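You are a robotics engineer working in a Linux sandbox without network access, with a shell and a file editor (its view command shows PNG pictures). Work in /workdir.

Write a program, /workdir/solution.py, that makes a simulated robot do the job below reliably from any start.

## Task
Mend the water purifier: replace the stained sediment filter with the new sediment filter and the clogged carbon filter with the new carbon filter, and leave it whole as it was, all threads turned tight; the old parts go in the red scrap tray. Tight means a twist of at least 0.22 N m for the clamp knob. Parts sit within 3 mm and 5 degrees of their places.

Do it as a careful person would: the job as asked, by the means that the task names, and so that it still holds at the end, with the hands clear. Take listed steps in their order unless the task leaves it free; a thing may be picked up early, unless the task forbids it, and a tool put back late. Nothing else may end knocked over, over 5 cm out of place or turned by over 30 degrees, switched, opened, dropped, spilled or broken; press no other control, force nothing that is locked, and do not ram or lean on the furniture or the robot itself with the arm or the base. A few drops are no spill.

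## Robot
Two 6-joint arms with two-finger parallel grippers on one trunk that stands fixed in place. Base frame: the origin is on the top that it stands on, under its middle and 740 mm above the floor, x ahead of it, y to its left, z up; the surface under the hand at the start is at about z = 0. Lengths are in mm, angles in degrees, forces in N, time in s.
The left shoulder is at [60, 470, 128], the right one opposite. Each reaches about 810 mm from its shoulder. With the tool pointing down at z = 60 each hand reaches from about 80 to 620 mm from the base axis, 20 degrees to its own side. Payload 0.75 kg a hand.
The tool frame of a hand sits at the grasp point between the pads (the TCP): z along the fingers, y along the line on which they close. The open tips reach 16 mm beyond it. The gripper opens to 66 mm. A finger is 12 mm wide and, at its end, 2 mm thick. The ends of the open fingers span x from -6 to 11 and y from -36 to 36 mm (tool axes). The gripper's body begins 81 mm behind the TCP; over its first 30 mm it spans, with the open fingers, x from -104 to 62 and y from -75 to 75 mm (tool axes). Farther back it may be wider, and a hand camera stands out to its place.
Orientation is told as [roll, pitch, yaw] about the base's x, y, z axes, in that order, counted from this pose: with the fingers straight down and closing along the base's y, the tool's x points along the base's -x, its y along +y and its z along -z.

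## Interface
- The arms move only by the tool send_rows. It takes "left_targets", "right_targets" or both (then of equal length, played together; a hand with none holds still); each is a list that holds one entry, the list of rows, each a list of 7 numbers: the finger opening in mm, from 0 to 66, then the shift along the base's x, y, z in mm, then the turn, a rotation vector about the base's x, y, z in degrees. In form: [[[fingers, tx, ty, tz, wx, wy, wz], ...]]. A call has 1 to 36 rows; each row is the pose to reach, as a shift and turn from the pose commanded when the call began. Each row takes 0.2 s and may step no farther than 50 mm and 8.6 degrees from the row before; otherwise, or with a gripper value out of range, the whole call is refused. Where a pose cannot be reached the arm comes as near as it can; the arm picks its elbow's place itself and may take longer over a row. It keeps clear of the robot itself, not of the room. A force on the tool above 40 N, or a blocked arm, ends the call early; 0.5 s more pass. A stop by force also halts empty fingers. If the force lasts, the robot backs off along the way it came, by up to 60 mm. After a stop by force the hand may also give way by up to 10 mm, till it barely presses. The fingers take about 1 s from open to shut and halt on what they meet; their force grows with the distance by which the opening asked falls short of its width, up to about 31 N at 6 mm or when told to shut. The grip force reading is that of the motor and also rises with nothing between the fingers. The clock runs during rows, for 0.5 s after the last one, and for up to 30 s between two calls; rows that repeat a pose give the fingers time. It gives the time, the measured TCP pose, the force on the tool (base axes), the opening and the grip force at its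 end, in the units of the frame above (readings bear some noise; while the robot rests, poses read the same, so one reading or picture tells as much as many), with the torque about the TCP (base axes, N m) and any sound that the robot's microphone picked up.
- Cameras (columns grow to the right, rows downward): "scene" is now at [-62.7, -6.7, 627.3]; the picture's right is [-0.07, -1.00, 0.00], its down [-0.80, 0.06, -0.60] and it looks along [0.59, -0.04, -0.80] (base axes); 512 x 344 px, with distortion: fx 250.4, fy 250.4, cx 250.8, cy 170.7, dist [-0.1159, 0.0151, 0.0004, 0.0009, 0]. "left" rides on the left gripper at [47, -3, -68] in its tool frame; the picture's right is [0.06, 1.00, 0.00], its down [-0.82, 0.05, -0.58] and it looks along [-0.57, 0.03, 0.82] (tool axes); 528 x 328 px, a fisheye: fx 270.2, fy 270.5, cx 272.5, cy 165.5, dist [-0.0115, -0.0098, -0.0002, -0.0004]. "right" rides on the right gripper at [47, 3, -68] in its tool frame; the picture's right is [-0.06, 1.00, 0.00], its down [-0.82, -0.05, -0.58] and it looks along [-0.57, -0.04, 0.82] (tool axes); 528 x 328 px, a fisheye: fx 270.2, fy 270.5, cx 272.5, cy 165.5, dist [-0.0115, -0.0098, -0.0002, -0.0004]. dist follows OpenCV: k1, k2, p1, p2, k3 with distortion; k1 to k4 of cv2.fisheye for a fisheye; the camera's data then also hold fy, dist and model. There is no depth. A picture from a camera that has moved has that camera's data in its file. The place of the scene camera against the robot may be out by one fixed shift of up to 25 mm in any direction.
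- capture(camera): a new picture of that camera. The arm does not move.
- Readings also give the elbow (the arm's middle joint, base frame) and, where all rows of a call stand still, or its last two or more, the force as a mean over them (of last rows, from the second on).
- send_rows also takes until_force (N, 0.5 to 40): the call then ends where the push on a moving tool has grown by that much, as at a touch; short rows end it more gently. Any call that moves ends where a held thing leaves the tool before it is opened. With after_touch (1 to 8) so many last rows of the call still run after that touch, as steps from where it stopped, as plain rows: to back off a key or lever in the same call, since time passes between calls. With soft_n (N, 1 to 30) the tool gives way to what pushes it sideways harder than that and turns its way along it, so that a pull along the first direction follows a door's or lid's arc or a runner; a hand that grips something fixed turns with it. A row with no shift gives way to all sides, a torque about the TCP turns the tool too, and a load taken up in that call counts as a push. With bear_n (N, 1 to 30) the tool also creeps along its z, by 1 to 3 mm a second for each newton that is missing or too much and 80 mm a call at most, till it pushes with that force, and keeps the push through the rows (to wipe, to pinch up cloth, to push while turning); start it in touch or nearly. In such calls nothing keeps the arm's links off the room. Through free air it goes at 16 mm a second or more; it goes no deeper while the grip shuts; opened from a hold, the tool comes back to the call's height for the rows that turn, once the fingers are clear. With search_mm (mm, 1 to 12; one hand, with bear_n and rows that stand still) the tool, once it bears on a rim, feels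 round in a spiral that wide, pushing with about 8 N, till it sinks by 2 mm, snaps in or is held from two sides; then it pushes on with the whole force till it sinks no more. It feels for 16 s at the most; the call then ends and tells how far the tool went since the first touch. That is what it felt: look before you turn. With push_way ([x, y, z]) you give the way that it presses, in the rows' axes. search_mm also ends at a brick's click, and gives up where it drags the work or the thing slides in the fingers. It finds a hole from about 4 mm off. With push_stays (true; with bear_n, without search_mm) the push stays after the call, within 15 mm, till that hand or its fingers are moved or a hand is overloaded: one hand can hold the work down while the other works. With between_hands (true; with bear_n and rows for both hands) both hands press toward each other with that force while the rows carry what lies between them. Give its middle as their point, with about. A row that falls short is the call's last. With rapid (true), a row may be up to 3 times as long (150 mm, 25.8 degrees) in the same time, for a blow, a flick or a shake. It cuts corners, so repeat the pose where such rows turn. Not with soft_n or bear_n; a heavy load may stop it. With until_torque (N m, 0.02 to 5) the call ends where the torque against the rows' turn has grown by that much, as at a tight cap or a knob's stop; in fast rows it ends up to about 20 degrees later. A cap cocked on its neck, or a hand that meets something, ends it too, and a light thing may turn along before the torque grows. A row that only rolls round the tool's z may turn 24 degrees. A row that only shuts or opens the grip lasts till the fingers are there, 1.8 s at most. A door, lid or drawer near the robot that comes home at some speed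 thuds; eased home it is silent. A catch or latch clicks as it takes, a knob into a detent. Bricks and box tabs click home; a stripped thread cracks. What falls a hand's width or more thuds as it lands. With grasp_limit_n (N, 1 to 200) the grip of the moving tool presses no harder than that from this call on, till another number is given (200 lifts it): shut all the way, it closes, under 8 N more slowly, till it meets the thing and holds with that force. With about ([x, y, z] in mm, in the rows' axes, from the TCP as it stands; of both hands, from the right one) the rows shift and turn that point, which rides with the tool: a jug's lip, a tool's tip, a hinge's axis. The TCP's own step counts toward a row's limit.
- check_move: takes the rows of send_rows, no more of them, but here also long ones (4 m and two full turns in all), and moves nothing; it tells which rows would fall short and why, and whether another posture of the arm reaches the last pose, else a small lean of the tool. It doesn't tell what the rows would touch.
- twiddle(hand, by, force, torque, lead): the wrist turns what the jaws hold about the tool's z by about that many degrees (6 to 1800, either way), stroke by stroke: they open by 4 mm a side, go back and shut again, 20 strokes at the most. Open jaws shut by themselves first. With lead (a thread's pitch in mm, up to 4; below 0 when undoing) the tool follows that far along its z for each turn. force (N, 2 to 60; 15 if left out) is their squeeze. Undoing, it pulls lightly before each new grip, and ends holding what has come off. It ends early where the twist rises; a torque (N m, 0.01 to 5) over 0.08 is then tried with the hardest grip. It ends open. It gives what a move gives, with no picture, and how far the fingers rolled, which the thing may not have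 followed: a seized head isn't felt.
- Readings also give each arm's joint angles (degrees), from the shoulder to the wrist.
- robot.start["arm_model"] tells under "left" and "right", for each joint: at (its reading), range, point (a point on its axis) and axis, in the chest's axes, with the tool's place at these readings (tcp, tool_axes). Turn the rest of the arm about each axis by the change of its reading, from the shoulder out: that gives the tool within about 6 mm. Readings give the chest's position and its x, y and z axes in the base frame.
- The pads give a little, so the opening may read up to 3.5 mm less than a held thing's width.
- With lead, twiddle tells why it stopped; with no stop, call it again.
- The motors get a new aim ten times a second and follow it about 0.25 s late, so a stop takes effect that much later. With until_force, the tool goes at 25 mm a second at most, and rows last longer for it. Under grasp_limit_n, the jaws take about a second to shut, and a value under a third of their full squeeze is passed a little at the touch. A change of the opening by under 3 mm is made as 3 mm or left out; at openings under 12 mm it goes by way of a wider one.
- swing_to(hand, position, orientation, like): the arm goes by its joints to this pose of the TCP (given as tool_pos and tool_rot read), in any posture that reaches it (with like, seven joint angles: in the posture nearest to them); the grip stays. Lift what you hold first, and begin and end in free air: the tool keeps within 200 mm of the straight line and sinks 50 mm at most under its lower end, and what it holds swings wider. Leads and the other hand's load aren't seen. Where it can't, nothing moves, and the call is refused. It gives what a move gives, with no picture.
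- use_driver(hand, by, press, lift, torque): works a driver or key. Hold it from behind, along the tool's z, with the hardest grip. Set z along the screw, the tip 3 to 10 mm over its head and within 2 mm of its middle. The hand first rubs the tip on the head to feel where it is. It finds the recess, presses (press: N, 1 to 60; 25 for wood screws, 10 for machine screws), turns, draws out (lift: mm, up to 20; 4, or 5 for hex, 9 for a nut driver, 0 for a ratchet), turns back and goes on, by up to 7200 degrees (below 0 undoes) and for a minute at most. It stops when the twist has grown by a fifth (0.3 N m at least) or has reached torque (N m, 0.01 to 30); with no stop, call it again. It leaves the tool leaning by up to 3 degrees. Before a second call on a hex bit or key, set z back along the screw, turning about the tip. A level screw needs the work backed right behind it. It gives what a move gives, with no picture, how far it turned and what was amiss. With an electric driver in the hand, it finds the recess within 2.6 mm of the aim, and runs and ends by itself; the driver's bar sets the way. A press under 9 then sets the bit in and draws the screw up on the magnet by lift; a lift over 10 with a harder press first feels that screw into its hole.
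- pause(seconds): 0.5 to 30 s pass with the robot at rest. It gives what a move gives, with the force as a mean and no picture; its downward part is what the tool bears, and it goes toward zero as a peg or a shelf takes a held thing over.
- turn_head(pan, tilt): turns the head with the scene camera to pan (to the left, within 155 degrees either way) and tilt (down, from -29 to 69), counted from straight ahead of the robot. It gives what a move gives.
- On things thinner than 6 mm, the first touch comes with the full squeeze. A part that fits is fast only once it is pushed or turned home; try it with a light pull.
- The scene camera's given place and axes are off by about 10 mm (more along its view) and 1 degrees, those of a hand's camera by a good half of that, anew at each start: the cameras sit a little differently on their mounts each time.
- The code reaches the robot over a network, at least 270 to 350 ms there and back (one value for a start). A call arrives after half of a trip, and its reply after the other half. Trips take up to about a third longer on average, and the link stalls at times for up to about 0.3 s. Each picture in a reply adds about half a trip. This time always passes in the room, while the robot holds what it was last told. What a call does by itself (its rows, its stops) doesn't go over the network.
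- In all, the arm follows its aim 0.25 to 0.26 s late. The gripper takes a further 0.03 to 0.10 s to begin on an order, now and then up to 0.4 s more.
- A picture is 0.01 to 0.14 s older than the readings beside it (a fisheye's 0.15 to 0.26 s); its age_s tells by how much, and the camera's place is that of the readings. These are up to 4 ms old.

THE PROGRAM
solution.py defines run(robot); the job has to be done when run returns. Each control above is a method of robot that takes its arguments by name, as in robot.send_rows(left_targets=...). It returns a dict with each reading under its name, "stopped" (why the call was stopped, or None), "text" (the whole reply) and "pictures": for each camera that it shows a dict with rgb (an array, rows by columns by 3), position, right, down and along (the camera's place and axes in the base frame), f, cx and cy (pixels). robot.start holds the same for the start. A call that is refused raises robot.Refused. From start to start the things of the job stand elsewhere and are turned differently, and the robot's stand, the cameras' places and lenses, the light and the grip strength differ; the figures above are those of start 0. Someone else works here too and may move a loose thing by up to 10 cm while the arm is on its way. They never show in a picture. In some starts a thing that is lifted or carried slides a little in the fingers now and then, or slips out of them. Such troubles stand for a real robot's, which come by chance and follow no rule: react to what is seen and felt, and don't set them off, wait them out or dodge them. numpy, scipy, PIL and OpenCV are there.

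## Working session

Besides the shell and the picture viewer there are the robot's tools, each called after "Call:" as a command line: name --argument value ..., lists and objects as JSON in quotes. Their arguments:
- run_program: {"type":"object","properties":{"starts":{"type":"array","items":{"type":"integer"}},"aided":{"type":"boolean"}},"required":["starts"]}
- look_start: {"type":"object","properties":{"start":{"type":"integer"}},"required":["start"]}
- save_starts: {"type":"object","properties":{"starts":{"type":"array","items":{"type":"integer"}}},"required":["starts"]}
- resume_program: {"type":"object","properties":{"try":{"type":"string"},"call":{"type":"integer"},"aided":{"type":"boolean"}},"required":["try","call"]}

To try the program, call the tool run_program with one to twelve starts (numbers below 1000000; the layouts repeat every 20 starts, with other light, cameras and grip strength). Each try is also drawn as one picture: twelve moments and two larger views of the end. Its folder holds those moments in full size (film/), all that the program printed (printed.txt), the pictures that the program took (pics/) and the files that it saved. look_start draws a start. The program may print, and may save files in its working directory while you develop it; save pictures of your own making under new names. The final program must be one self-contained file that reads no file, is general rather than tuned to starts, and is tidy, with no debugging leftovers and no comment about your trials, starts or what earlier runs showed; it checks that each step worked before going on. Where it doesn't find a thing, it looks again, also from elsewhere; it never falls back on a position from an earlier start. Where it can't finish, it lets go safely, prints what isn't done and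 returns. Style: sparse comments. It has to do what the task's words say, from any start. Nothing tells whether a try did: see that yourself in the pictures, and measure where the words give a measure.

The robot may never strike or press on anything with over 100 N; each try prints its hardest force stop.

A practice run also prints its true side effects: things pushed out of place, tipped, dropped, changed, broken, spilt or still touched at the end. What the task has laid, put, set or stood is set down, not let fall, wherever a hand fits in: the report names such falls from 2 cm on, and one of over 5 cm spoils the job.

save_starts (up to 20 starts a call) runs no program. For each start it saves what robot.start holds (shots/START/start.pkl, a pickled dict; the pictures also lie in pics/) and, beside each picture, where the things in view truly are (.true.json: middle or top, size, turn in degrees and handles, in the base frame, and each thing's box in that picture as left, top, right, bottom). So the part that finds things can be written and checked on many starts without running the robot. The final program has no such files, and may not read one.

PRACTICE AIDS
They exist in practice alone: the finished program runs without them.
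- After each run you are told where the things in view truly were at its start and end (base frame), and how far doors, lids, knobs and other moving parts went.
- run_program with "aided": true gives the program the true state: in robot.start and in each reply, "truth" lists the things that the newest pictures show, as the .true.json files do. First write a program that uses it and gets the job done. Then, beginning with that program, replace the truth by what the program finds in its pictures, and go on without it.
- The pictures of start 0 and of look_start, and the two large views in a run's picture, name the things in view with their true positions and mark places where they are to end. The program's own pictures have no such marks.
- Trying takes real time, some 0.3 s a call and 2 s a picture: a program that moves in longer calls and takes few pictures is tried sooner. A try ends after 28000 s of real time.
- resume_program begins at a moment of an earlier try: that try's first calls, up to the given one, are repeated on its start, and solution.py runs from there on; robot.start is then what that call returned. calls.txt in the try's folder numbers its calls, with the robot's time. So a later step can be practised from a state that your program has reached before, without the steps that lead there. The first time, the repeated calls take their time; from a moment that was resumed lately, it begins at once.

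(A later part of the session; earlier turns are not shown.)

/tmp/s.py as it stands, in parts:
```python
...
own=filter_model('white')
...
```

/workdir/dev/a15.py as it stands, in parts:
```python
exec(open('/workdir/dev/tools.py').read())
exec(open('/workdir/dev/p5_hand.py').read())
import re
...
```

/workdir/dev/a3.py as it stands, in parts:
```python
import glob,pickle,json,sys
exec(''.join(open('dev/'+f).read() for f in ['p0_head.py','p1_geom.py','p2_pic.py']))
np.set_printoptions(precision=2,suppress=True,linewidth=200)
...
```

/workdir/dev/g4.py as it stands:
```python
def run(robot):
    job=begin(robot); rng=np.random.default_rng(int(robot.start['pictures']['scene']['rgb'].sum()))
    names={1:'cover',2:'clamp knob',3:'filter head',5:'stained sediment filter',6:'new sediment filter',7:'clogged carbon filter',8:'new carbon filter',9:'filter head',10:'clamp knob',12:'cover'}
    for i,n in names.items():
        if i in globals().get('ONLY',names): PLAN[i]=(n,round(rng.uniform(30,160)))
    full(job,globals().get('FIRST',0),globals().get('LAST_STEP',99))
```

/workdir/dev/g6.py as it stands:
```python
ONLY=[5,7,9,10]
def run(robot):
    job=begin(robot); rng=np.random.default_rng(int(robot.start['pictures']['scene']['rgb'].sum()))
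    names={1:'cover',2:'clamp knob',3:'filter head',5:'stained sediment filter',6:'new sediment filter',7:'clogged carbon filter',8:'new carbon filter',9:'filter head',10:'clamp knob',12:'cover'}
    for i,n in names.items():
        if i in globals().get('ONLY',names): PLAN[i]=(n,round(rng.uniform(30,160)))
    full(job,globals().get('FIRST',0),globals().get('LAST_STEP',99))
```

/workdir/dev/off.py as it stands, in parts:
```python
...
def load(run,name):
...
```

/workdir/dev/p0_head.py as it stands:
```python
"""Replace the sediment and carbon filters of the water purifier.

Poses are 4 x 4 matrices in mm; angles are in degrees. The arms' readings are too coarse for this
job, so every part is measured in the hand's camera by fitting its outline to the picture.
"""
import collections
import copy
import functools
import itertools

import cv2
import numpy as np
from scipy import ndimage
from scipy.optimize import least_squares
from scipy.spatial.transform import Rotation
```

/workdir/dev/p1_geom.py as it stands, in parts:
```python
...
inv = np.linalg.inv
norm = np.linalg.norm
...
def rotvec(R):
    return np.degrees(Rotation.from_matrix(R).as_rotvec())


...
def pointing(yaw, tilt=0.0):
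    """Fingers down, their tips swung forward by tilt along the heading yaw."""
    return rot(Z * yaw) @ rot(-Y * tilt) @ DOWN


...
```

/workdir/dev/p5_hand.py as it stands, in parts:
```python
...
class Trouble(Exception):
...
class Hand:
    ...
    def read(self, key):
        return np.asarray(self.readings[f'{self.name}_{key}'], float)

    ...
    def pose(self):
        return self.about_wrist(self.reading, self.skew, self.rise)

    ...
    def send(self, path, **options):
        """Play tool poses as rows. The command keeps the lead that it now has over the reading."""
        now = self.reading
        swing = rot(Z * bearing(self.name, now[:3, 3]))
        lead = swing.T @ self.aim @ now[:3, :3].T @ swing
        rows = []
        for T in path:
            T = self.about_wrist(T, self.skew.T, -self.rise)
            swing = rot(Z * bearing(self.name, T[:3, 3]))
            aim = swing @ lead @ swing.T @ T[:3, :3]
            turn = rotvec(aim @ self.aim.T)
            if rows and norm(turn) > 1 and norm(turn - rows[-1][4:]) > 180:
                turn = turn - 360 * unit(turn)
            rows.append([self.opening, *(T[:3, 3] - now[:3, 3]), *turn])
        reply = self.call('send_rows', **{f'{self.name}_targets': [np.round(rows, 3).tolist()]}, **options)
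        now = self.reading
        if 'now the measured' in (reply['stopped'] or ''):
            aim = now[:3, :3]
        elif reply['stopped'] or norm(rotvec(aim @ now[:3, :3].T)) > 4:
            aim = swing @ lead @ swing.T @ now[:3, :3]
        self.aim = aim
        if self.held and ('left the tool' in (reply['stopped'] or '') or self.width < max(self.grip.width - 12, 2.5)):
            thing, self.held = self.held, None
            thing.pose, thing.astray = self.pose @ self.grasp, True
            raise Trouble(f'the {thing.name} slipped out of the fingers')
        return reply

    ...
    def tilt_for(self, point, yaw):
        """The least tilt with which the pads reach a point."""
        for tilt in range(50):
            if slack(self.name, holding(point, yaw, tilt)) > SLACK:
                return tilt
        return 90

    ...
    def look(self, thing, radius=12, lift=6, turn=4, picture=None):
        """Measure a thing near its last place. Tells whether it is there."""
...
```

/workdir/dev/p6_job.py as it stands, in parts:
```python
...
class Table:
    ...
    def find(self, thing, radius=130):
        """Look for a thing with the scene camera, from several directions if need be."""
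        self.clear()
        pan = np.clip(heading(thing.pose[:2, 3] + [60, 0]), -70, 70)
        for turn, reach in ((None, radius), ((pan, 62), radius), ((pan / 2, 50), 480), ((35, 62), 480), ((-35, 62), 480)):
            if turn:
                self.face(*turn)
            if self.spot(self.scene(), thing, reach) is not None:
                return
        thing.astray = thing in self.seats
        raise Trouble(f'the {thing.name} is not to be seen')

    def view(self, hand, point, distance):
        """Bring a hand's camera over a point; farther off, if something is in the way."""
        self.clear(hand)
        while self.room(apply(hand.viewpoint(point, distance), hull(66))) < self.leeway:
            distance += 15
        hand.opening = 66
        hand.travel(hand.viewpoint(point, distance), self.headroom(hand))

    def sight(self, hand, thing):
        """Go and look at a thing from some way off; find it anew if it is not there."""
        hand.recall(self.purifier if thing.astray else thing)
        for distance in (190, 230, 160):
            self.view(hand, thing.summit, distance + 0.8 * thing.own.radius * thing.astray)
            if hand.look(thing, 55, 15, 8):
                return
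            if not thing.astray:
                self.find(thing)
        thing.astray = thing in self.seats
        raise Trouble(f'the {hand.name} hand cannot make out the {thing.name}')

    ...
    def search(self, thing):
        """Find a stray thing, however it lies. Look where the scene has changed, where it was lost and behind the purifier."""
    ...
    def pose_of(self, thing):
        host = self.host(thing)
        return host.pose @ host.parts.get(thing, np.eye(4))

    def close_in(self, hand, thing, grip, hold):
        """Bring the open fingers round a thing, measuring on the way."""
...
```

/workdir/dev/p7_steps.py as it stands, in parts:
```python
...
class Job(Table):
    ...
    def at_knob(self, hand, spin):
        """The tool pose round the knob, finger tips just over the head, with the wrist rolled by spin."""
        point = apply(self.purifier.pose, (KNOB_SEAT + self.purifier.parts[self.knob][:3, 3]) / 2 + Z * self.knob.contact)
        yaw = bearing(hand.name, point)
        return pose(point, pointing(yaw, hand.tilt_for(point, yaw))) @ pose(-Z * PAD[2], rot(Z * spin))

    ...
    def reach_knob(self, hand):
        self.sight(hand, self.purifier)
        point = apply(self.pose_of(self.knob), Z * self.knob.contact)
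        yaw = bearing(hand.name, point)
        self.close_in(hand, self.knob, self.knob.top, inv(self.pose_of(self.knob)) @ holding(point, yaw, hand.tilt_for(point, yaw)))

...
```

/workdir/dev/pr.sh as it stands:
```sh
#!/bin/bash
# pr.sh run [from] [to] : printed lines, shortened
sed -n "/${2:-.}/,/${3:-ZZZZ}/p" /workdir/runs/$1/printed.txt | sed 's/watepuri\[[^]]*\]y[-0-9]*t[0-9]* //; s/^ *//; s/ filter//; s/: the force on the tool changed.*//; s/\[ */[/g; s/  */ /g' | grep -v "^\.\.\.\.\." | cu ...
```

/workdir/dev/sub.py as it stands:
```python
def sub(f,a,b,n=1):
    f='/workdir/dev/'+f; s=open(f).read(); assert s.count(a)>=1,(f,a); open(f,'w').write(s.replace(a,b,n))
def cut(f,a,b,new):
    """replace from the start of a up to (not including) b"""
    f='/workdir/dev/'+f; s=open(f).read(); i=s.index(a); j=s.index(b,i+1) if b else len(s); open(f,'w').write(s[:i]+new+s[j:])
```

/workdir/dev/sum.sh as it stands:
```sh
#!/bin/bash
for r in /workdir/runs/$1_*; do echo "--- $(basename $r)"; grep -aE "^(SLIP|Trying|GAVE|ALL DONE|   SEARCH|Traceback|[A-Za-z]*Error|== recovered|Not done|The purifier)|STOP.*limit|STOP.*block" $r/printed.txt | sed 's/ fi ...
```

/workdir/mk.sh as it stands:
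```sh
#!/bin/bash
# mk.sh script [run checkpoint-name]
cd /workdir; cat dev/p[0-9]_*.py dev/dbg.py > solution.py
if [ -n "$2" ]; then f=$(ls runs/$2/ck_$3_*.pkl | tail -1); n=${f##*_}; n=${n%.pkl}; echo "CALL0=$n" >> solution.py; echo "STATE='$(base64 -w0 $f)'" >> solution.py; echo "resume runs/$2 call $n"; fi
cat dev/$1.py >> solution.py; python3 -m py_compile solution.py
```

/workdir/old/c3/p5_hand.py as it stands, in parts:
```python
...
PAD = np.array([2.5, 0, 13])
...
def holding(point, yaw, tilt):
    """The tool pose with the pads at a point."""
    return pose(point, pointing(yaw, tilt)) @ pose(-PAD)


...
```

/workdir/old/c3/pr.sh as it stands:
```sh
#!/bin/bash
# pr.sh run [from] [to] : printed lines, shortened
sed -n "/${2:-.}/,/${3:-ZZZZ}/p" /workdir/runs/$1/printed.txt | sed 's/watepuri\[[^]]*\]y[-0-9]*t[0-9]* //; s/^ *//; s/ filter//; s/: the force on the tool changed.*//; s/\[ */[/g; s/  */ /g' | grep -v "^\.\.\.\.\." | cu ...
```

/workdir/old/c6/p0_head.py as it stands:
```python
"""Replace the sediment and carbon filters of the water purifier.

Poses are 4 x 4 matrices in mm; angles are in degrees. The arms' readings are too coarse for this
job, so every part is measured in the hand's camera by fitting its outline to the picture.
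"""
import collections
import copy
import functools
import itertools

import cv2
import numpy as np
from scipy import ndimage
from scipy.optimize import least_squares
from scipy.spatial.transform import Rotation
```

```bash
cd /workdir; python3 - <<'E'
import pickle,glob,re,numpy as np
np.set_printoptions(precision=0,suppress=True,linewidth=200)
for r in ['056_start58','056_start60','059_start62','059_start63','059_start64','049_start44','049_start51','049_start52','049_start41']:
    L=pickle.load(open('runs/'+r+'/log.pkl','rb')); print(r)
    for i,(n,k,o) in enumerate(L):
        m=[l for l in o.get('text','').split('\n') if 'out of reach' in l]
        if m and not (r=='056_start58' and 182<i<195) and i<800:
            h=m[0].split()[0]; rows=k[h+'_targets'][0]
            print('  ',i+1,h,len(rows),np.array(o[h+'_tool_pos']),np.array(o[h+'_joint angles']),m[0].split('can:')[1][:100])
E
```

```text
056_start58
   27 right 13 [331.  14. 265.] [ 62.  43.   0.  16.  -3. 107.  18.]  row 12 (row 12: the arm is stretched; short by 3.0 mm and 0.0 degrees)
   119 left 14 [338.  19. 212.] [ 60.  49.   0.  15.  -3. 117.  -3.]  row 12 (row 12: the arm is stretched; short by 5.0 mm and 0.0 degrees)
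   181 right 27 [165.  25. 223.] [ 80.  49.   0.  13.  -4. 125.  71.]  row 9 (row 9: joint 5 at its end (1 is at the shoulder); short by 8.0 mm and 2.0 degrees)
   182 left 33 [291. 185. 271.] [ 38.  20.   0.  64.  31. 125. -64.]  row 20 (row 20: joint 5 at its end (1 is at the shoulder); short by 15.0 mm and 7.0 degrees)
   196 left 14 [254.  38. 212.] [  48.   49.    0.   40.   64.  126. -101.]  row 1 (row 1: joint 5 at its end (1 is at the shoulder); short by 5.0 mm and 1.0 degrees)
   215 right 6 [166.  26. 216.] [ 79.  50.   0.  12.  -4. 126.  70.]  row 2 (row 2: joint 5 at its end (1 is at the shoulder); short by 6.0 mm and 0.0 degrees)
   482 right 10 [123.  28. 268.] [ 82.  42.   0.  16.   2. 121.   7.]  row 9 (row 9: the arm is stretched; short by 5.0 mm and 0.0 degrees)
   520 right 10 [124.  28. 260.] [ 82.  43.   0.  16.   3. 122.   7.]  row 9 (row 9: the arm is stretched; short by 9.0 mm and 0.0 degrees)
   564 right 9 [124.  36. 264.] [ 83.  43.   0.  15.   1. 120.   8.]  row 8 (row 8: the arm is stretched; short by 8.0 mm and 0.0 degrees)
056_start60
   26 left 13 [263. -91. 256.] [72. 47.  0. 14. -4. 97. 17.]  row 9 (row 9: the arm is stretched; short by 4.0 mm and 0.0 degrees)
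   145 right 9 [267.  14. 188.] [ 68.  52.   0.  14.  -4. 120. -22.]  row 7 (row 7: the arm is stretched; short by 5.0 mm and 0.0 degrees)
059_start62
   28 left 13 [230. -68. 260.] [ 72.  45.   0.  15.   0. 105.   5.]  row 11 (row 11: the arm is stretched; short by 6.0 mm and 0.0 degrees)
   104 right 8 [ 88.  46. 218.] [ 85.  49.   0.  13.   5. 122. -51.]  row 7 (row 7: the arm is stretched; short by 6.0 mm and 0.0 degrees)
   485 right 8 [113.  66. 168.] [ 84.  54.   0.  15.   2. 117. -29.]  row 5 (row 5: the arm is stretched; short by 4.0 mm and 0.0 degrees)
059_start63
   111 left 8 [137. -68. 225.] [ 82.  48.   0.  14.   0. 114.   0.]  row 7 (row 7: the arm is stretched; short by 4.0 mm and 0.0 degrees)
   121 left 14 [355.  17. 217.] [ 56.  50.   0.  12.   2. 116.   6.]  row 13 (row 13: the arm is stretched; short by 4.0 mm and 0.0 degrees)
   271 right 9 [259.  20. 232.] [ 67.  46.   0.  17.   2. 116. -18.]  row 6 (row 6: the arm is stretched; short by 8.0 mm and 0.0 degrees)
059_start64
   25 right 13 [287.  84. 250.] [ 64.  47.   0.  15.  12.  96. -29.]  row 11 (row 11: the arm is stretched; short by 6.0 mm and 0.0 degrees)
049_start44
   27 right 13 [286.  84. 252.] [ 64.  47.   0.  14.  13.  97. -29.]  row 11 (row 11: the arm is stretched; short by 4.0 mm and 0.0 degrees)
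   152 left 12 [259. 162. 394.] [ 59.  12.   0.  40.  -4. 126.  -1.]  row 11 (row 11: joint 5 at its end (1 is at the shoulder); short by 6.0 mm and 1.0 degrees)
   222 right 13 [287.  85. 250.] [ 63.  48.   0.  14.  13.  96. -28.]  row 11 (row 11: the arm is stretched; short by 5.0 mm and 0.0 degrees)
   317 right 13 [286.  85. 251.] [ 64.  46.   0.  17.  13.  95. -29.]  row 11 (row 11: the arm is stretched; short by 5.0 mm and 0.0 degrees)
049_start51
   27 left 13 [282. -51. 255.] [ 65.  44.   0.  16.   6. 104. -20.]  row 9 (row 9: the arm is stretched; short by 5.0 mm and 0.0 degrees)
   142 left 13 [281. -51. 250.] [ 65.  46.   0.  15.   6. 106. -20.]  row 8 (row 8: the arm is stretched; short by 4.0 mm and 0.0 degrees)
   281 left 13 [282. -53. 247.] [ 65.  44.   0.  18.   5. 103. -20.]  row 9 (row 9: the arm is stretched; short by 7.0 mm and 0.0 degrees)
   283 left 7 [281. -48. 255.] [ 65.  44.   0.  16.   5. 105. -20.]  row 3 (row 3: the arm is stretched; short by 8.0 mm and 0.0 degrees)
   323 left 13 [281. -47. 258.] [ 68.  43.   0.  18.  -4. 104.  11.]  row 9 (row 9: the arm is stretched; short by 5.0 mm and 0.0 degrees)
049_start52
   26 left 13 [215. -19. 270.] [ 70.  43.   0.  14.   6. 119.  -2.]  row 11 (row 11: the arm is stretched; short by 4.0 mm and 0.0 degrees)
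   168 left 13 [215. -18. 264.] [ 71.  43.   0.  16.   4. 119.  42.]  row 10 (row 10: the arm is stretched; short by 5.0 mm and 0.0 degrees)
   320 left 13 [214. -19. 266.] [ 69.  44.   0.  14.   9. 120. -46.]  row 10 (row 10: the arm is stretched; short by 4.0 mm and 0.0 degrees)
049_start41
   251 left 13 [245.  -4. 268.] [ 69.  44.   0.  13.  -1. 121.   0.]  row 12 (row 12: the arm is stretched; short by 3.0 mm and 0.0 degrees)
```

```bash
cd /workdir; mkdir -p old/c7 && cp dev/p*.py old/c7/; cat dev/sub.py; python3 - <<'E'
exec(open('dev/sub.py').read())
sub('p0_head.py','import itertools\n','import itertools\nimport re\n')
sub('p5_hand.py',"""        rows = []
        for T in path:""","""        rows, aims = [], []
        for T in path:""")
sub('p5_hand.py',"""            aim = swing @ lead @ swing.T @ T[:3, :3]
            turn = rotvec(aim @ self.aim.T)
""","""            aims.append(swing @ lead @ swing.T @ T[:3, :3])
            turn = rotvec(aims[-1] @ self.aim.T)
""")
sub('p5_hand.py',"""        now = self.reading
        if 'now the measured'""","""        short = re.search(r'out of reach.*?row (\\d+)', reply['text'])
        now, aim = self.reading, aims[int(short[1]) - 1 if short else -1]
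        if 'now the measured'""")
sub('p7_steps.py',"""        self.close_in(hand, self.knob, self.knob.top, inv(self.pose_of(self.knob)) @ holding(point, yaw, hand.tilt_for(point, yaw)))""",
"""        hold = inv(self.pose_of(self.knob)) @ holding(point, yaw, hand.tilt_for(point + Z * 45, yaw))
        self.close_in(hand, self.knob, self.knob.top, hold)""")
sub('p7_steps.py',"pointing(yaw, hand.tilt_for(point, yaw))) @ pose(-Z * PAD[2]","pointing(yaw, hand.tilt_for(point + Z * 10, yaw))) @ pose(-Z * PAD[2]")
E
ls runs/045_start100 runs/045_start100/pics | head -30; cat runs/045_start10[02]/printed.txt
```

```text
def sub(f,a,b,n=1):
    f='/workdir/dev/'+f; s=open(f).read(); assert s.count(a)>=1,(f,a); open(f,'w').write(s.replace(a,b,n))
def cut(f,a,b,new):
    """replace from the start of a up to (not including) b"""
    f='/workdir/dev/'+f; s=open(f).read(); i=s.index(a); j=s.index(b,i+1) if b else len(s); open(f,'w').write(s[:i]+new+s[j:])
runs/045_start100:
calls.txt
film
film.png
pics
printed.txt
solution.py

runs/045_start100/pics:
000_left.json
000_left.png
000_right.json
000_right.png
000_scene.json
000_scene.png
003_left.json
003_left.png
004_right.json
004_right.png
006_scene.json
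006_scene.png
009_right.json
009_right.png
012_scene.json
012_scene.png
013_scene.json
013_scene.png
014_scene.json
014_scene.png
015_scene.json
Trying to put the filter head back: the filter head does not go on.
The purifier is mended.
Trying to fit the new carbon filter: the purifier cannot be made out.
Trying to put the cover back: the cover slipped out of the fingers.
Trying to put the cover back: the left hand met something.
Trying to put the cover back: the left hand met something.
Trying to put the cover back: the left hand met something.
Trying to put the cover back: the left hand met something.
Not done: put the cover back.
```

```bash
cd /workdir; python3 - <<'E'
exec(open('dev/sub.py').read())
cut('p6_job.py',"        for distance in (190, 230, 160):","        thing.astray = thing in self.seats\n        raise Trouble(f'the {hand.name} hand cannot make out",
"""        for distance in (190, 230, 160, 190):
            expected = thing.summit
            self.view(hand, expected, distance + 0.8 * thing.own.radius * thing.astray)
            found = hand.look(thing, 55, 15, 8)
            if found and norm(thing.summit - expected) < 45:
                return
            if not found and not thing.astray:
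                self.find(thing)
""")
E
(echo "ONLY=[]"; cat dev/g4.py) > dev/g6.py; ./mk.sh g6
```

```text
(no output)
```

Call:
run_program --starts '[100,102,65]' --aided true

```text
start 100: the program ran to its end; ended at 1163 s after 420 calls; force stops 0; side effects: none; picture: runs/060_start100/film.png
truly, at the start (base frame, mm): water purifier middle [245.0, -114.0, 83.0], turned -132.0 degrees; new sediment filter middle [299.0, 289.0, 54.0], turned -87.0 degrees; new carbon filter middle [302.0, 217.0, 54.0], turned -87.0 degrees; membrane filter middle [267.0, -147.0, 76.0], turned -132.0 degrees; mineral filter middle [318.0, -91.0, 76.0], turned -132.0 degrees; purifier cover middle [264.0, -94.0, 164.0], turned -132.0 degrees; stained sediment filter middle [261.0, -40.0, 76.0], turned -132.0 degrees; clogged carbon filter middle [210.0, -96.0, 76.0], turned -132.0 degrees; scrap top [302.0, -334.0, 4.0], turned -90.0 degrees; red scrap tray middle [302.0, -334.0, 15.0], turned -90.0 degrees; blue shorts middle [461.0, 478.0, 34.0], its own corners (two of the hem, then the upper outer ends) [[471.0, 524.0, 1.0], [342.0, 515.0, 1.0], [343.0, 410.0, 6.0], [491.0, 385.0, 2.0]], the middle of its top edge [385.0, 458.0, 1.0], 18% lying open; purifier leaflet middle [549.0, -86.0, 133.0], turned -90.0 degrees; purple spares tray middle [300.0, 253.0, 7.0], turned -87.0 degrees
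truly, at the end (base frame, mm): water purifier middle [246.0, -114.0, 83.0], turned -132.0 degrees; new sediment filter middle [261.0, -40.0, 76.0], turned -114.0 degrees; new carbon filter middle [210.0, -96.0, 76.0], turned -138.0 degrees; membrane filter middle [267.0, -147.0, 76.0], turned -132.0 degrees; purifier cover middle [264.0, -94.0, 164.0], turned -132.0 degrees; stained sediment filter middle [334.0, -310.0, 54.0], turned 165.0 degrees; clogged carbon filter middle [280.0, -366.0, 54.0], turned 160.0 degrees; scrap top [302.0, -334.0, 4.0], turned -90.0 degrees; red scrap tray middle [302.0, -334.0, 15.0], turned -90.0 degrees; purple spares tray middle [300.0, 253.0, 7.0], turned -87.0 degrees; blue shorts middle [461.0, 478.0, 34.0], its own corners (two of the hem, then the upper outer ends) [[471.0, 524.0, 1.0], [342.0, 515.0, 1.0], [343.0, 410.0, 6.0], [491.0, 385.0, 2.0]], the middle of its top edge [385.0, 458.0, 1.0], 18% lying open
...................................................................................................................................................................................................................................................................................................................................................................................................................................................................................................................................................................................................................................................................................................................................................................................................................................................................................................................................................................................................................................................................................................................................................................................................................................................................................................................................................................................................................................................................................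................................................................................................................................................................................................................................................................................................................................................................................................................................................................................................................................................................................................................................................................................................................................................................................................................................................................................................................................................................................................................................................................................................................

start 102: the program ran to its end; ended at 1422 s after 517 calls; force stops 0; side effects: none; picture: runs/060_start102/film.png
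truly, at the start (base frame, mm): water purifier middle [251.0, -89.0, 83.0], turned -39.0 degrees; new sediment filter middle [286.0, 212.0, 54.0], turned 13.0 degrees; new carbon filter middle [350.0, 154.0, 54.0], turned -57.0 degrees; membrane filter middle [283.0, -66.0, 76.0], turned -39.0 degrees; mineral filter middle [224.0, -18.0, 76.0], turned -39.0 degrees; purifier cover middle [229.0, -72.0, 164.0], turned -39.0 degrees; stained sediment filter middle [176.0, -77.0, 76.0], turned -39.0 degrees; clogged carbon filter middle [235.0, -125.0, 76.0], turned -39.0 degrees; scrap top [284.0, -423.0, 4.0], turned -52.0 degrees; blue shorts middle [461.0, 428.0, 34.0], its own corners (two of the hem, then the upper outer ends) [[471.0, 474.0, 1.0], [342.0, 465.0, 1.0], [343.0, 360.0, 6.0], [491.0, 335.0, 2.0]], the middle of its top edge [385.0, 408.0, 1.0], 18% lying open; red scrap tray middle [284.0, -423.0, 15.0], turned -52.0 degrees; purifier leaflet middle [562.0, -103.0, 133.0], turned -88.0 degrees; purple spares tray middle [330.0, 185.0, 7.0], turned -57.0 degrees
truly, at the end (base frame, mm): water purifier middle [251.0, -89.0, 83.0], turned -39.0 degrees; new sediment filter middle [176.0, -78.0, 76.0], turned -92.0 degrees; new carbon filter middle [235.0, -125.0, 76.0], turned -116.0 degrees; membrane filter middle [283.0, -66.0, 76.0], turned -40.0 degrees; mineral filter middle [223.0, -18.0, 76.0], turned -39.0 degrees; filter head middle [230.0, -72.0, 135.0], turned -39.0 degrees; purifier cover middle [230.0, -73.0, 164.0], turned -39.0 degrees; stained sediment filter middle [323.0, -438.0, 54.0], turned -35.0 degrees; clogged carbon filter middle [246.0, -423.0, 54.0], turned -71.0 degrees; scrap top [284.0, -423.0, 4.0], turned -52.0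 degrees; red scrap tray middle [284.0, -423.0, 15.0], turned -52.0 degrees; blue shorts middle [461.0, 428.0, 34.0], its own corners (two of the hem, then the upper outer ends) [[471.0, 474.0, 1.0], [342.0, 465.0, 1.0], [343.0, 360.0, 6.0], [491.0, 335.0, 2.0]], the middle of its top edge [385.0, 408.0, 1.0], 18% lying open; purple spares tray middle [330.0, 185.0, 7.0], turned -57.0 degrees
....................................................................................................................................................................................................................................................................................................................................................................................................................................................................................................................................................................................................................................................................................................................................................................................................................................................................................................................................................................................................................................................................................................................................................................................................................................................................................................................................................................................................................................................................................................................................................................................................................................................................................................................................................................................................................................................................................................................................................................................................................................................................................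...............................................................................................................................................................................................................................................................................................................................................................................................................................................................................................................

start 65: the program ran to its end; ended at 1227 s after 450 calls; force stops 0; side effects: none; picture: runs/060_start65/film.png
truly, at the start (base frame, mm): water purifier middle [365.0, 1.0, 83.0], turned -130.0 degrees; new sediment filter middle [360.0, 324.0, 54.0], turned -86.0 degrees; new carbon filter middle [365.0, 252.0, 54.0], turned -86.0 degrees; membrane filter middle [388.0, -32.0, 76.0], turned -130.0 degrees; purifier cover middle [383.0, 22.0, 164.0], turned -130.0 degrees; stained sediment filter middle [378.0, 75.0, 76.0], turned -130.0 degrees; clogged carbon filter middle [329.0, 17.0, 76.0], turned -130.0 degrees; scrap top [407.0, -240.0, 4.0], turned -77.0 degrees; purple spares tray middle [363.0, 288.0, 7.0], turned -86.0 degrees; red scrap tray middle [407.0, -240.0, 15.0], turned -77.0 degrees; purifier leaflet middle [616.0, 23.0, 133.0], turned -88.0 degrees
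truly, at the end (base frame, mm): water purifier middle [365.0, 1.0, 83.0], turned -130.0 degrees; new sediment filter middle [379.0, 75.0, 76.0], turned -129.0 degrees; new carbon filter middle [329.0, 17.0, 76.0], turned -146.0 degrees; membrane filter middle [388.0, -32.0, 76.0], turned -130.0 degrees; filter head middle [383.0, 22.0, 135.0], turned -130.0 degrees; purifier cover middle [383.0, 22.0, 164.0], turned -131.0 degrees; clamp knob middle [383.0, 22.0, 162.0], turned 126.0 degrees; stained sediment filter middle [433.0, -210.0, 54.0], turned -156.0 degrees; clogged carbon filter middle [389.0, -273.0, 54.0], turned -153.0 degrees; scrap top [407.0, -240.0, 4.0], turned -77.0 degrees; purple spares tray middle [363.0, 288.0, 7.0], turned -86.0 degrees; red scrap tray middle [407.0, -240.0, 15.0], turned -77.0 degrees; blue shorts middle [511.0, 528.0, 34.0], its own corners (two of the hem, then the upper outer ends) [[521.0, 574.0, 1.0], [392.0, 565.0, 1.0], [393.0, 460.0, 6.0], [541.0, 435.0, 2.0]], the middle of its top edge [435.0, 508.0, 1.0], 18% lying open
..........................................................................................................................................................................................................................................................................................................................................................................................................................................................................................................................................................................................................................................................................................................................................................................................................................................................................................................................................................................................................................................................................................................................................................................................................................................................................................................................................................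.........................................................................................................................................................................................................................................................................................................................................................................................................................................................................................................................................................................................................................................................................................................................................................................................................................................................................................................................................................................................................................................................................................................................................................................................................................................
```

```bash
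cd /workdir; dev/sum.sh 060; grep -a "^== s" runs/060_start*/printed.txt | sed 's/runs.060_//; s/.printed.txt//; s/ done at call//' | paste -sd' ' | fold -w 200
```

```text
--- 060_start100
ALL DONE
--- 060_start102
SLIP 277 new carbon at [213.9 70.8 27.4] t=732 stopped in row 6 (right hand): the held thing left the tool; w 0.0
 SEARCH #285 28s new carbon [204.8 81.4 49.4] lean 0 newcarb[199, 80, 50]y-94t0
== recovered 311, t=830
ALL DONE
--- 060_start65
ALL DONE
start100:== s0 15, t=28 start100:== s1 37, t=88 start100:== s2 99, t=249 start100:== s3 121, t=308 start100:== s4 124, t=314 start100:== s5 149, t=398 start100:== s6 172, t=461 start100:== s7 198, t=5
37 start100:== s8 246, t=662 start100:== s9 289, t=788 start100:== s10 312, t=855 start100:== s11 380, t=1053 start100:== s12 420, t=1162 start102:== s0 15, t=28 start102:== s1 38, t=90 start102:== s2
 106, t=272 start102:== s3 128, t=331 start102:== s4 131, t=339 start102:== s5 156, t=412 start102:== s6 209, t=551 start102:== s7 235, t=622 start102:== s8 360, t=963 start102:== s9 390, t=1050 start
102:== s10 413, t=1117 start102:== s11 477, t=1314 start102:== s12 517, t=1422 start65:== s0 15, t=27 start65:== s1 42, t=98 start65:== s2 114, t=292 start65:== s3 142, t=368 start65:== s4 145, t=376 
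start65:== s5 193, t=504 start65:== s6 222, t=584 start65:== s7 248, t=659 start65:== s8 296, t=782 start65:== s9 325, t=867 start65:== s10 353, t=943 start65:== s11 415, t=1132 start65:== s12 450, t=
1226
```

```bash
cd /workdir; W=200 dev/pr.sh 060_start100 "s8 done" "s9 done" | cut -c1-200; W=200 dev/pr.sh 060_start102 "s7 done" "SLIP"
```

```text
== s8 done at call 246, t=662
spot #250 purifier ok q0.80 c0.85 1.8s [271.3 -95.7 -0. ] y-132 puricove[14, 221, 39]y-168t0
choose right head cost 1 spin 5 lean 0 0.7s
look #253 r head ok q0.82 c1.00 1.5s [19.6 -227.4] y15.5 d [0.8 -0.6] skew [0.8 0.4] rise 3.8 filthead[19, -224, 17]y-70t0
choose right head cost 1 spin 6 lean 0 0.7s
look #255 r head ok q0.89 c1.00 1.3s [18.7 -226.6] y15.2 d [-0.9 0.8] skew [0.7 0. ] rise 1.3 filthead[19, -224, 17]y-70t0
look #259 r head ok q0.86 c0.95 0.5s [18.5 -227.2] y15.3 d [-0.2 -0.6] skew [0.7 0.1] rise 1.1 filthead[19, -224, 17]y-70t0
look #261 r head ok q0.85 c0.92 0.3s [18.7 -227. ] y15.3 d [0.2 0.3] skew [0.7 -0. ] rise 1.0 filthead[19, -224, 17]y-70t0
close_in #261 t706 right [18. -225.4 35.3] z [0. -0.1 -57.3] q6 -4.8 F [1. 1.1 -0.3] Tz -0.01 w 59.7
seize #262 t708 right [18. -225.3 35.3] z [-0. -0. -57.3] q6 -4.8 F [0.3 2.9 -0.1] Tz -0.04 w 41.6
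lift #263 t710 right [18.5 -229.2 54.5] z [0.2 -0.9 -57.3] q6 -4.8 F [0.5 -0.1 -6.5] Tz 0.00 w 41.6
inspect #264 head ok [1.7 0.1 35.3] axis [0.1 -0.1] at [19. -231.5 19.2] y15.3 filthead[20, -229, 36]y-70t1
carry #265 t717 right [264.1 -89.1 220.7] z [0.1 -0.1 -57.3] q6 18.7 F [-4.2 -8.5 -5.2] Tz 0.09 w 41.6
inspect #266 head ok [1.7 0.1 35.2] axis [0. -0.1] at [262.9 -90.4 185.5] y-46.6 filthead[262, -92, 200]y-132t1
guide #267 q0.00 guess [-1.5 -5.9 66.5] seen [1.6 -2.9 66.5] y0.2 lean [0. -0.1] true [0.3 -2.1] 64.5 y0 t1
guide #270 q0.00 guess [-0.8 -1.1 49.7] seen [-0.5 -0.8 49.7] y0.2 lean [-0.2 0.1] true [-1.7 0.1] 47.5 y0 t1
bear 28.4 #272 t739 right [267. -90.5 182.7] z [0.6 0.7 -57.3] q6 18.6 F [-0.2 -0.3 2.5] Tz 0.01 w 41.6
bear 28.4 #273 t744 right [267. -90.6 182.7] z [0.8 1. -57.3] q6 18.5 F [-0.5 -1.5 3.2] Tz -0.02 w 41.6
inspect #275 head ok [1.6 0.1 35.3] axis [0.2 -0. ] at [264.4 -93.2 172.2] y-46.9 filthead[263, -95, 187]y-132t1
guide #276 q0.00 guess [2.8 0.6 53.2] seen [2.5 0.1 53.2] y0.1 lean [-0.6 -0.4] true [1.2 1.4] 51.5 y0 t1
guide #279 q0.00 guess [-2.2 -1.1 48.6] seen [-2.3 -0.5 48.6] y-0.1 lean [-0.1 -0.1] true [-3.1 0.2] 46.5 y0 t1
guide #281 q0.00 guess [0. 0.1 49.3] seen [0.3 0.2 49.3] y0.1 lean [-0.2 -0.2] true [-1. 0.8] 47.5 y0 t1
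bear 28.4 #283 t773 right [266.9 -90.3 182.7] z [0.3 0.9 -57.3] q6 18.6 F [2.1 4.3 1.6] Tz -0.09 w 41.6
bear 2.0 #284 t778 right [266.9 -90.8 156.3] z [0.6 1.3 -57.3] q6 18.4 F [0.9 4.7 10.6] Tz -0.05 w 41.6
== s9 done at call 289, t=788
== s7 done at call 235, t=622
choose right new carbon cost 24 spin -0 lean 36 0.8s
look #239 l new carbon ok q0.80 c0.77 0.4s [355. 159.6] y33.2 d [-10.8 15.6] skew [1.7 -0.8] rise -0.7 newcarb[349, 155, 54]y-57t0
choose left new carbon cost 0 spin 5 lean 0 0.9s
look #241 l new carbon ok q0.84 c0.75 0.3s [355.7 158.3] y33.2 d [0.7 -1.3] skew [1.7 -1. ] rise -0.1 newcarb[349, 155, 54]y-57t0
look #244 l new carbon ok q0.83 c0.78 0.3s [354.4 158.5] y33.2 d [-1.3 0.2] skew [1.5 -0.9] rise -1.1 newcarb[349, 155, 54]y-57t0
look #248 l new carbon ok q0.75 c0.81 0.3s [355.1 158.5] y33.2 d [0.6 -0. ] skew [1.6 -0.9] rise -1.1 newcarb[349, 155, 54]y-57t0
close_in #248 t658 left [358. 157.4 96.3] z [0.3 -0.3 -57.3] q6 3.9 F [-0.1 0. 0.1] Tz 0.00 w 63.8
seize #249 t661 left [357.9 157.1 96.3] z [0.3 -0.4 -57.3] q6 3.9 F [-2.4 1.7 0. ] Tz 0.01 w 42.9
lift #250 t663 left [355.3 159.2 109. ] z [-0.9 0.8 -57.3] q6 3.9 F [-0.7 0.2 -4.8] Tz -0.01 w 42.9
carry #251 t667 left [203.2 88.6 122.6] z [0. -0.4 -57.3] q6 -5.5 F [0.1 -0.3 -5.7] Tz 0.09 w 42.9
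inspect #252 new carbon ok [4.1 0. 91.8] axis [-0.3 -0. ] at [202.2 91.9 30.7] y0.7 newcarb[196, 90, 81]y-90t0
bear 11.4 #254 t673 left [204.1 82.1 103.3] z [0.8 -2.2 -57.3] q6 -6.2 F [-0.2 -0.6 0.7] Tz 0.09 w 42.9
bear 1.5 #255 t675 left [203.8 82.4 93.4] z [0.8 -2.2 -57.3] q6 -6.3 F [0.2 -0.6 0.5] Tz 0.08 w 42.9
bear 1.1 #256 t677 left [203.7 82.4 93. ] z [0.8 -2.2 -57.3] q6 -6.3 F [0.8 -0.4 4.4] Tz 0.03 w 42.9
look #259 l new carbon ok q0.82 c0.88 0.3s [203.7 83. ] y-0.2 d [-0.4 0.2] skew [1.5 -1. ] rise -1.0 newcarb[198, 81, 50]y-91t0
look #263 r new carbon ok q0.81 c0.84 0.4s [216.7 73. ] y-0.2 d [13. -10.] skew [-3.1 -2.6] rise -3.3 newcarb[198, 81, 50]y-91t0
choose right new carbon cost 11 spin 1 lean 4 0.8s
look #265 r new carbon ok q0.84 c0.75 0.3s [215.7 72.1] y-0.2 d [-0.9 -0.9] skew [-3.4 -2.2] rise -3.7 newcarb[198, 81, 50]y-91t0
look #268 r new carbon ok q0.78 c0.75 0.3s [215.8 76.3] y-0.2 d [0. 4.2] skew [-3.1 -3.1] rise -4.1 newcarb[198, 81, 50]y-91t0
look #271 r new carbon ok q0.81 c0.75 0.3s [215.1 74.2] y-0.2 d [-0.7 -2.1] skew [-3.1 -2.6] rise -3.7 newcarb[198, 81, 50]y-91t0
look #275 r new carbon ok q0.72 c0.77 0.3s [213.4 72.7] y-0.2 d [-1.7 -1.4] skew [-2.8 -2. ] rise -3.7 newcarb[198, 81, 50]y-91t0
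close_in #275 t726 right [213.9 74.1 94.3] z [0.7 3.5 -57.2] q6 -0.5 F [-1.7 -4.7 -1.9] Tz 0.02 w 64.2
seize #276 t729 right [214.4 75.2 93.8] z [0.8 3.8 -57.2] q6 -0.5 F [-0.1 2.2 1.2] Tz 0.02 w 42.9
STOP 277 stopped in row 6 (right hand): the held thing left the tool; the commanded pose is now the measured one
SLIP 277 new carbon at [213.9 70.8 27.4] t=732 stopped in row 6 (right hand): the held thing left the tool; w 0.0
```

```bash
cd /workdir; for r in runs/0[3-6][0-9]_*; do s=$(sed -n '/== s8 done/,/== s9 done/p' $r/printed.txt 2>/dev/null | grep -aE "^ *bear|Trying|guide" | awk '{if($1=="bear")printf "%s ",$2; else if($1=="guide") printf "."; else printf "T "}'); [ -n "$s" ] && echo "$(basename $r) $s"; done
```

```text
030_start10 .....44.2 44.0 43.6 43.6 .
030_start11 ..40.0 1.6 .
030_start12 ..0.4 .
030_start13 ..1.2 .
030_start15 ..39.0 39.0 22.9 -1.3 .
030_start17 ..-0.8 .
036_start21 ...27.5 1.9 
036_start22 ..27.5 1.2 
036_start25 ...14.3 6.8 5.6 ..26.4 0.2 
036_start30 ..6.2 2.7 
036_start37 ..27.2 2.3 
059_start62 T 11.7 4.9 0.9 0.8 ..28.4 2.1 
059_start63 T T 1.6 1.6 ....25.4 1.9 
059_start64 T 8.2 2.9 2.8 ..2.8 
059_start65 T T T 8.2 1.9 1.9 ..19.4 1.3 
060_start100 ..28.4 28.4 ...28.4 2.0 
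060_start102 ..10.8 1.1 
060_start65 ..3.9 
```

```bash
cd /workdir; W=230 dev/pr.sh 059_start64 "SLIP 440" "SEARCH #462" | grep -E "hunt|SEARCH|SLIP"; python3 - <<'E'
import cv2,glob,numpy as np
fs=sorted(glob.glob('runs/059_start64/hunt_4[4-6]*.png'))[:6]; print(fs)
ims=[cv2.resize(cv2.imread(f),(512,330)) for f in fs]
while len(ims)<6: ims.append(ims[0]*0)
cv2.imwrite('v/m.png',np.vstack([np.hstack(ims[:3]),np.hstack(ims[3:])]))
E
```

```text
SLIP 440 clamp knob at [224.5 -52.7 144.7] t=1228 w 0.0
hunt #446 4s at [225. -53. 166.] 0.28/0.00 [483. 108. 20.] l89 | 0.28/0.00 [483. 108. 20.] l89 | 0.26/0.00 [199. 4. 144.] l93 clamknob[115, -115, 11]y26t0
hunt #449 10s at [483. 108. 39.] 0.08/0.27 [505. 97. -7.] l83 | 0.26/0.00 [199. 4. 144.] l93 | 0.26/0.00 [483. 108. 20.] l89 clamknob[115, -115, 11]y26t0
hunt #454 18s at [225. -53. 30.] 0.35/0.09 [498. 134. 18.] l90 | 0.35/0.09 [498. 134. 18.] l90 | 0.13/0.27 [505. 97. -7.] l83 clamknob[115, -115, 11]y26t0
hunt #459 53s at [404. 104. 0.] 0.65/0.22 [449. 81. 20.] l87 | 0.24/0.27 [505. 97. -7.] l83 | 0.08/0.23 [208. 6. 151.] l90 clamknob[115, -115, 11]y26t0
hunt #462 49s at [208. 6. 169.] 0.86/0.22 [449. 81. 20.] l87 | 0.27/0.27 [505. 97. -7.] l83 | 0.21/0.19 [338. 85. 183.] l91 clamknob[115, -115, 11]y26t0
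SEARCH #462 161s clamp knob [448.7 80.7 20.4] lean 87 clamknob[115, -115, 11]y26t0
['runs/059_start64/hunt_446.png', 'runs/059_start64/hunt_449.png', 'runs/059_start64/hunt_454.png', 'runs/059_start64/hunt_459.png', 'runs/059_start64/hunt_462.png', 'runs/059_start64/hunt_468.png']
```

View /workdir/v/m.png

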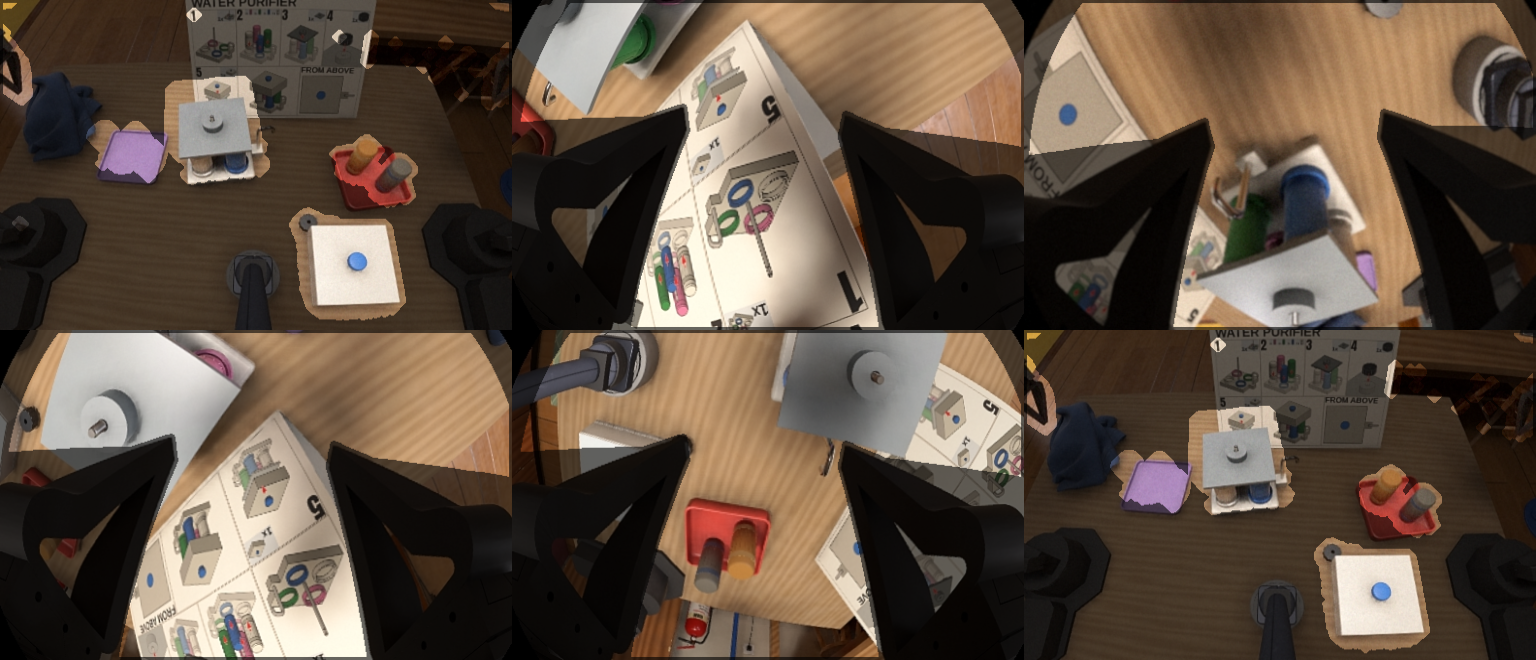

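```bash
cd /workdir; grep -a "SLIP.*clamp" runs/*/printed.txt | sed 's/.printed.txt//' | cut -c1-110; cat dev/k1.py | head -40; ls dev
```

```text
runs/039_start0:SLIP 102 clamp knob at [193.4  44.3 147.1] t=258  of 16
runs/039_start1:SLIP 96 clamp knob at [234.8 -63.8 164.6] t=254  of 19
runs/039_start2:SLIP 95 clamp knob at [ 232.3 -152.9  154.9] t=256  of 18
runs/039_start4:SLIP 95 clamp knob at [202.  -47.4 144.6] t=246  of 16
runs/039_start6:SLIP 90 clamp knob at [259.3 -41.  168.4] t=238  of 16
runs/039_start7:SLIP 96 clamp knob at [256.  -94.7 169. ] t=251  of 17
runs/039_start8:SLIP 93 clamp knob at [199.4 146.  148.1] t=240  of 16
runs/039_start9:SLIP 99 clamp knob at [255.9  81.8 159.9] t=267  of 16
runs/044_start4:SLIP 91 clamp knob at [187.2 -75.3 121.9] t=243  w 0.0
runs/044_start7:SLIP 92 clamp knob at [ 248.6 -113.7  150. ] t=248  w 0.0
runs/044_start8:SLIP 94 clamp knob at [204.7  61.5 163.5] t=254  w 0.0
runs/044_start9:SLIP 110 clamp knob at [223.5 145.9 127.9] t=306  w 0.0
runs/050_start54:SLIP 93 clamp knob at [271.8  73.4 152.4] t=247  w 0.0
runs/050_start55:SLIP 106 clamp knob at [339.8  32.6 180.8] t=284  w 0.0
runs/050_start55:SLIP 139 clamp knob at [278.7  52.  188.7] t=448 stopped in row 1 (left hand): the held thing
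runs/050_start55:SLIP 156 clamp knob at [213.2 192.4 119.6] t=519 stopped in row 10 (left hand): the held thin
runs/050_start55:SLIP 177 clamp knob at [227.4 156.8 155.2] t=581 stopped in row 7 (left hand): the force on t
runs/050_start56:SLIP 126 clamp knob at [270.7 146.2 151.2] t=323  w 0.0
runs/050_start57:SLIP 95 clamp knob at [184.9  52.2 129.6] t=239  w 0.0
runs/059_start62:SLIP 483 clamp knob at [125.3  70.2 108.9] t=1322  w 0.0
runs/059_start63:SLIP 589 clamp knob at [185.6 -53.1 128.7] t=1689  w 0.0
runs/059_start64:SLIP 440 clamp knob at [224.5 -52.7 144.7] t=1228  w 0.0
runs/059_start65:SLIP 653 clamp knob at [218.7 -39.1 148.4] t=1771  w 0.0
exec(open('/workdir/dev/tools.py').read())
import re
M=KNOB.whole()
for run in sorted(glob.glob('/workdir/runs/04[0-9]_*')+glob.glob('/workdir/runs/050_*')):
    if not os.path.exists(run+'/fits.pkl'): continue
    try: F=fits(os.path.basename(run))
    except Exception as e: continue
    txt=open(run+'/printed.txt').read()
    for n,L in F.items():
        for p,m,cam,g,a,o in L:
            if abs(m.height-21)<.1 and p.fisheye and o[1]>.5 and norm(o[0][:3,3])>170:
                t=re.search(r'look #%d . clamp knob.*t(\d+)\s*$'%n,txt,re.M)
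                T=o[0]; U=T@pose(Z*21)@FLIP
                if (inv(cam)@T)[2,2]<-.7: T,U=U,T
                elif (inv(cam)@T)[2,2]<.7: continue
                r=[appraise(p,M,V) for V in (T,U)]; s=[judge(p,M,V,[10,10,10,4,4,.01]).share for V in (T,U)]
                print(os.path.basename(run),n,'truth',t and t[1],'d%.0f'%norm(T[:3,3]),'credit up %.2f down %.2f'%(r[0][1],r[1][1]),'diff %.2f'%(r[0][1]-r[1][1]),'share %.2f %.2f diff %.2f'%(*s,s[0]-s[1]))
a1.py
a10.py
a11.py
a12.py
a13.py
a14.py
a15.py
a16.py
a17.py
a2.py
a3.py
a4.py
a5.py
a6.py
a7.py
a8.py
a9.py
b1.py
b2.py
b3.py
b4.py
b5.py
b6.py
b7.py
calls.py
cam.py
dbg.py
e1.py
e10.py
e11.py
e12.py
e13.py
e14.py
e15.py
e16.py
e17.py
e18.py
e19.py
e2.py
e20.py
e21.py
e22.py
e23.py
e24.py
e25.py
e26.py
e27.py
e3.py
e4.py
e5.py
e6.py
e7.py
e8.py
e9.py
f1.py
final.sh
g1.py
g2.py
g3.py
g4.py
g5.py
g6.py
g7.py
g8.py
h1.py
h1b.py
h2.py
h3.py
h4.py
h5.py
h6.py
h7.py
h8.py
h9.py
i0.py
i1.py
k1.py
k2.py
k3.py
k4.py
lib0.py
off.py
ov.py
p0_head.py
p1_geom.py
p2_pic.py
p3_fit.py
p4_parts.py
p5_hand.py
p6_a_search.py
p6_job.py
p7_steps.py
pr.sh
search.py
sub.py
sum.sh
tools.py
trace.py
zoom.py
```

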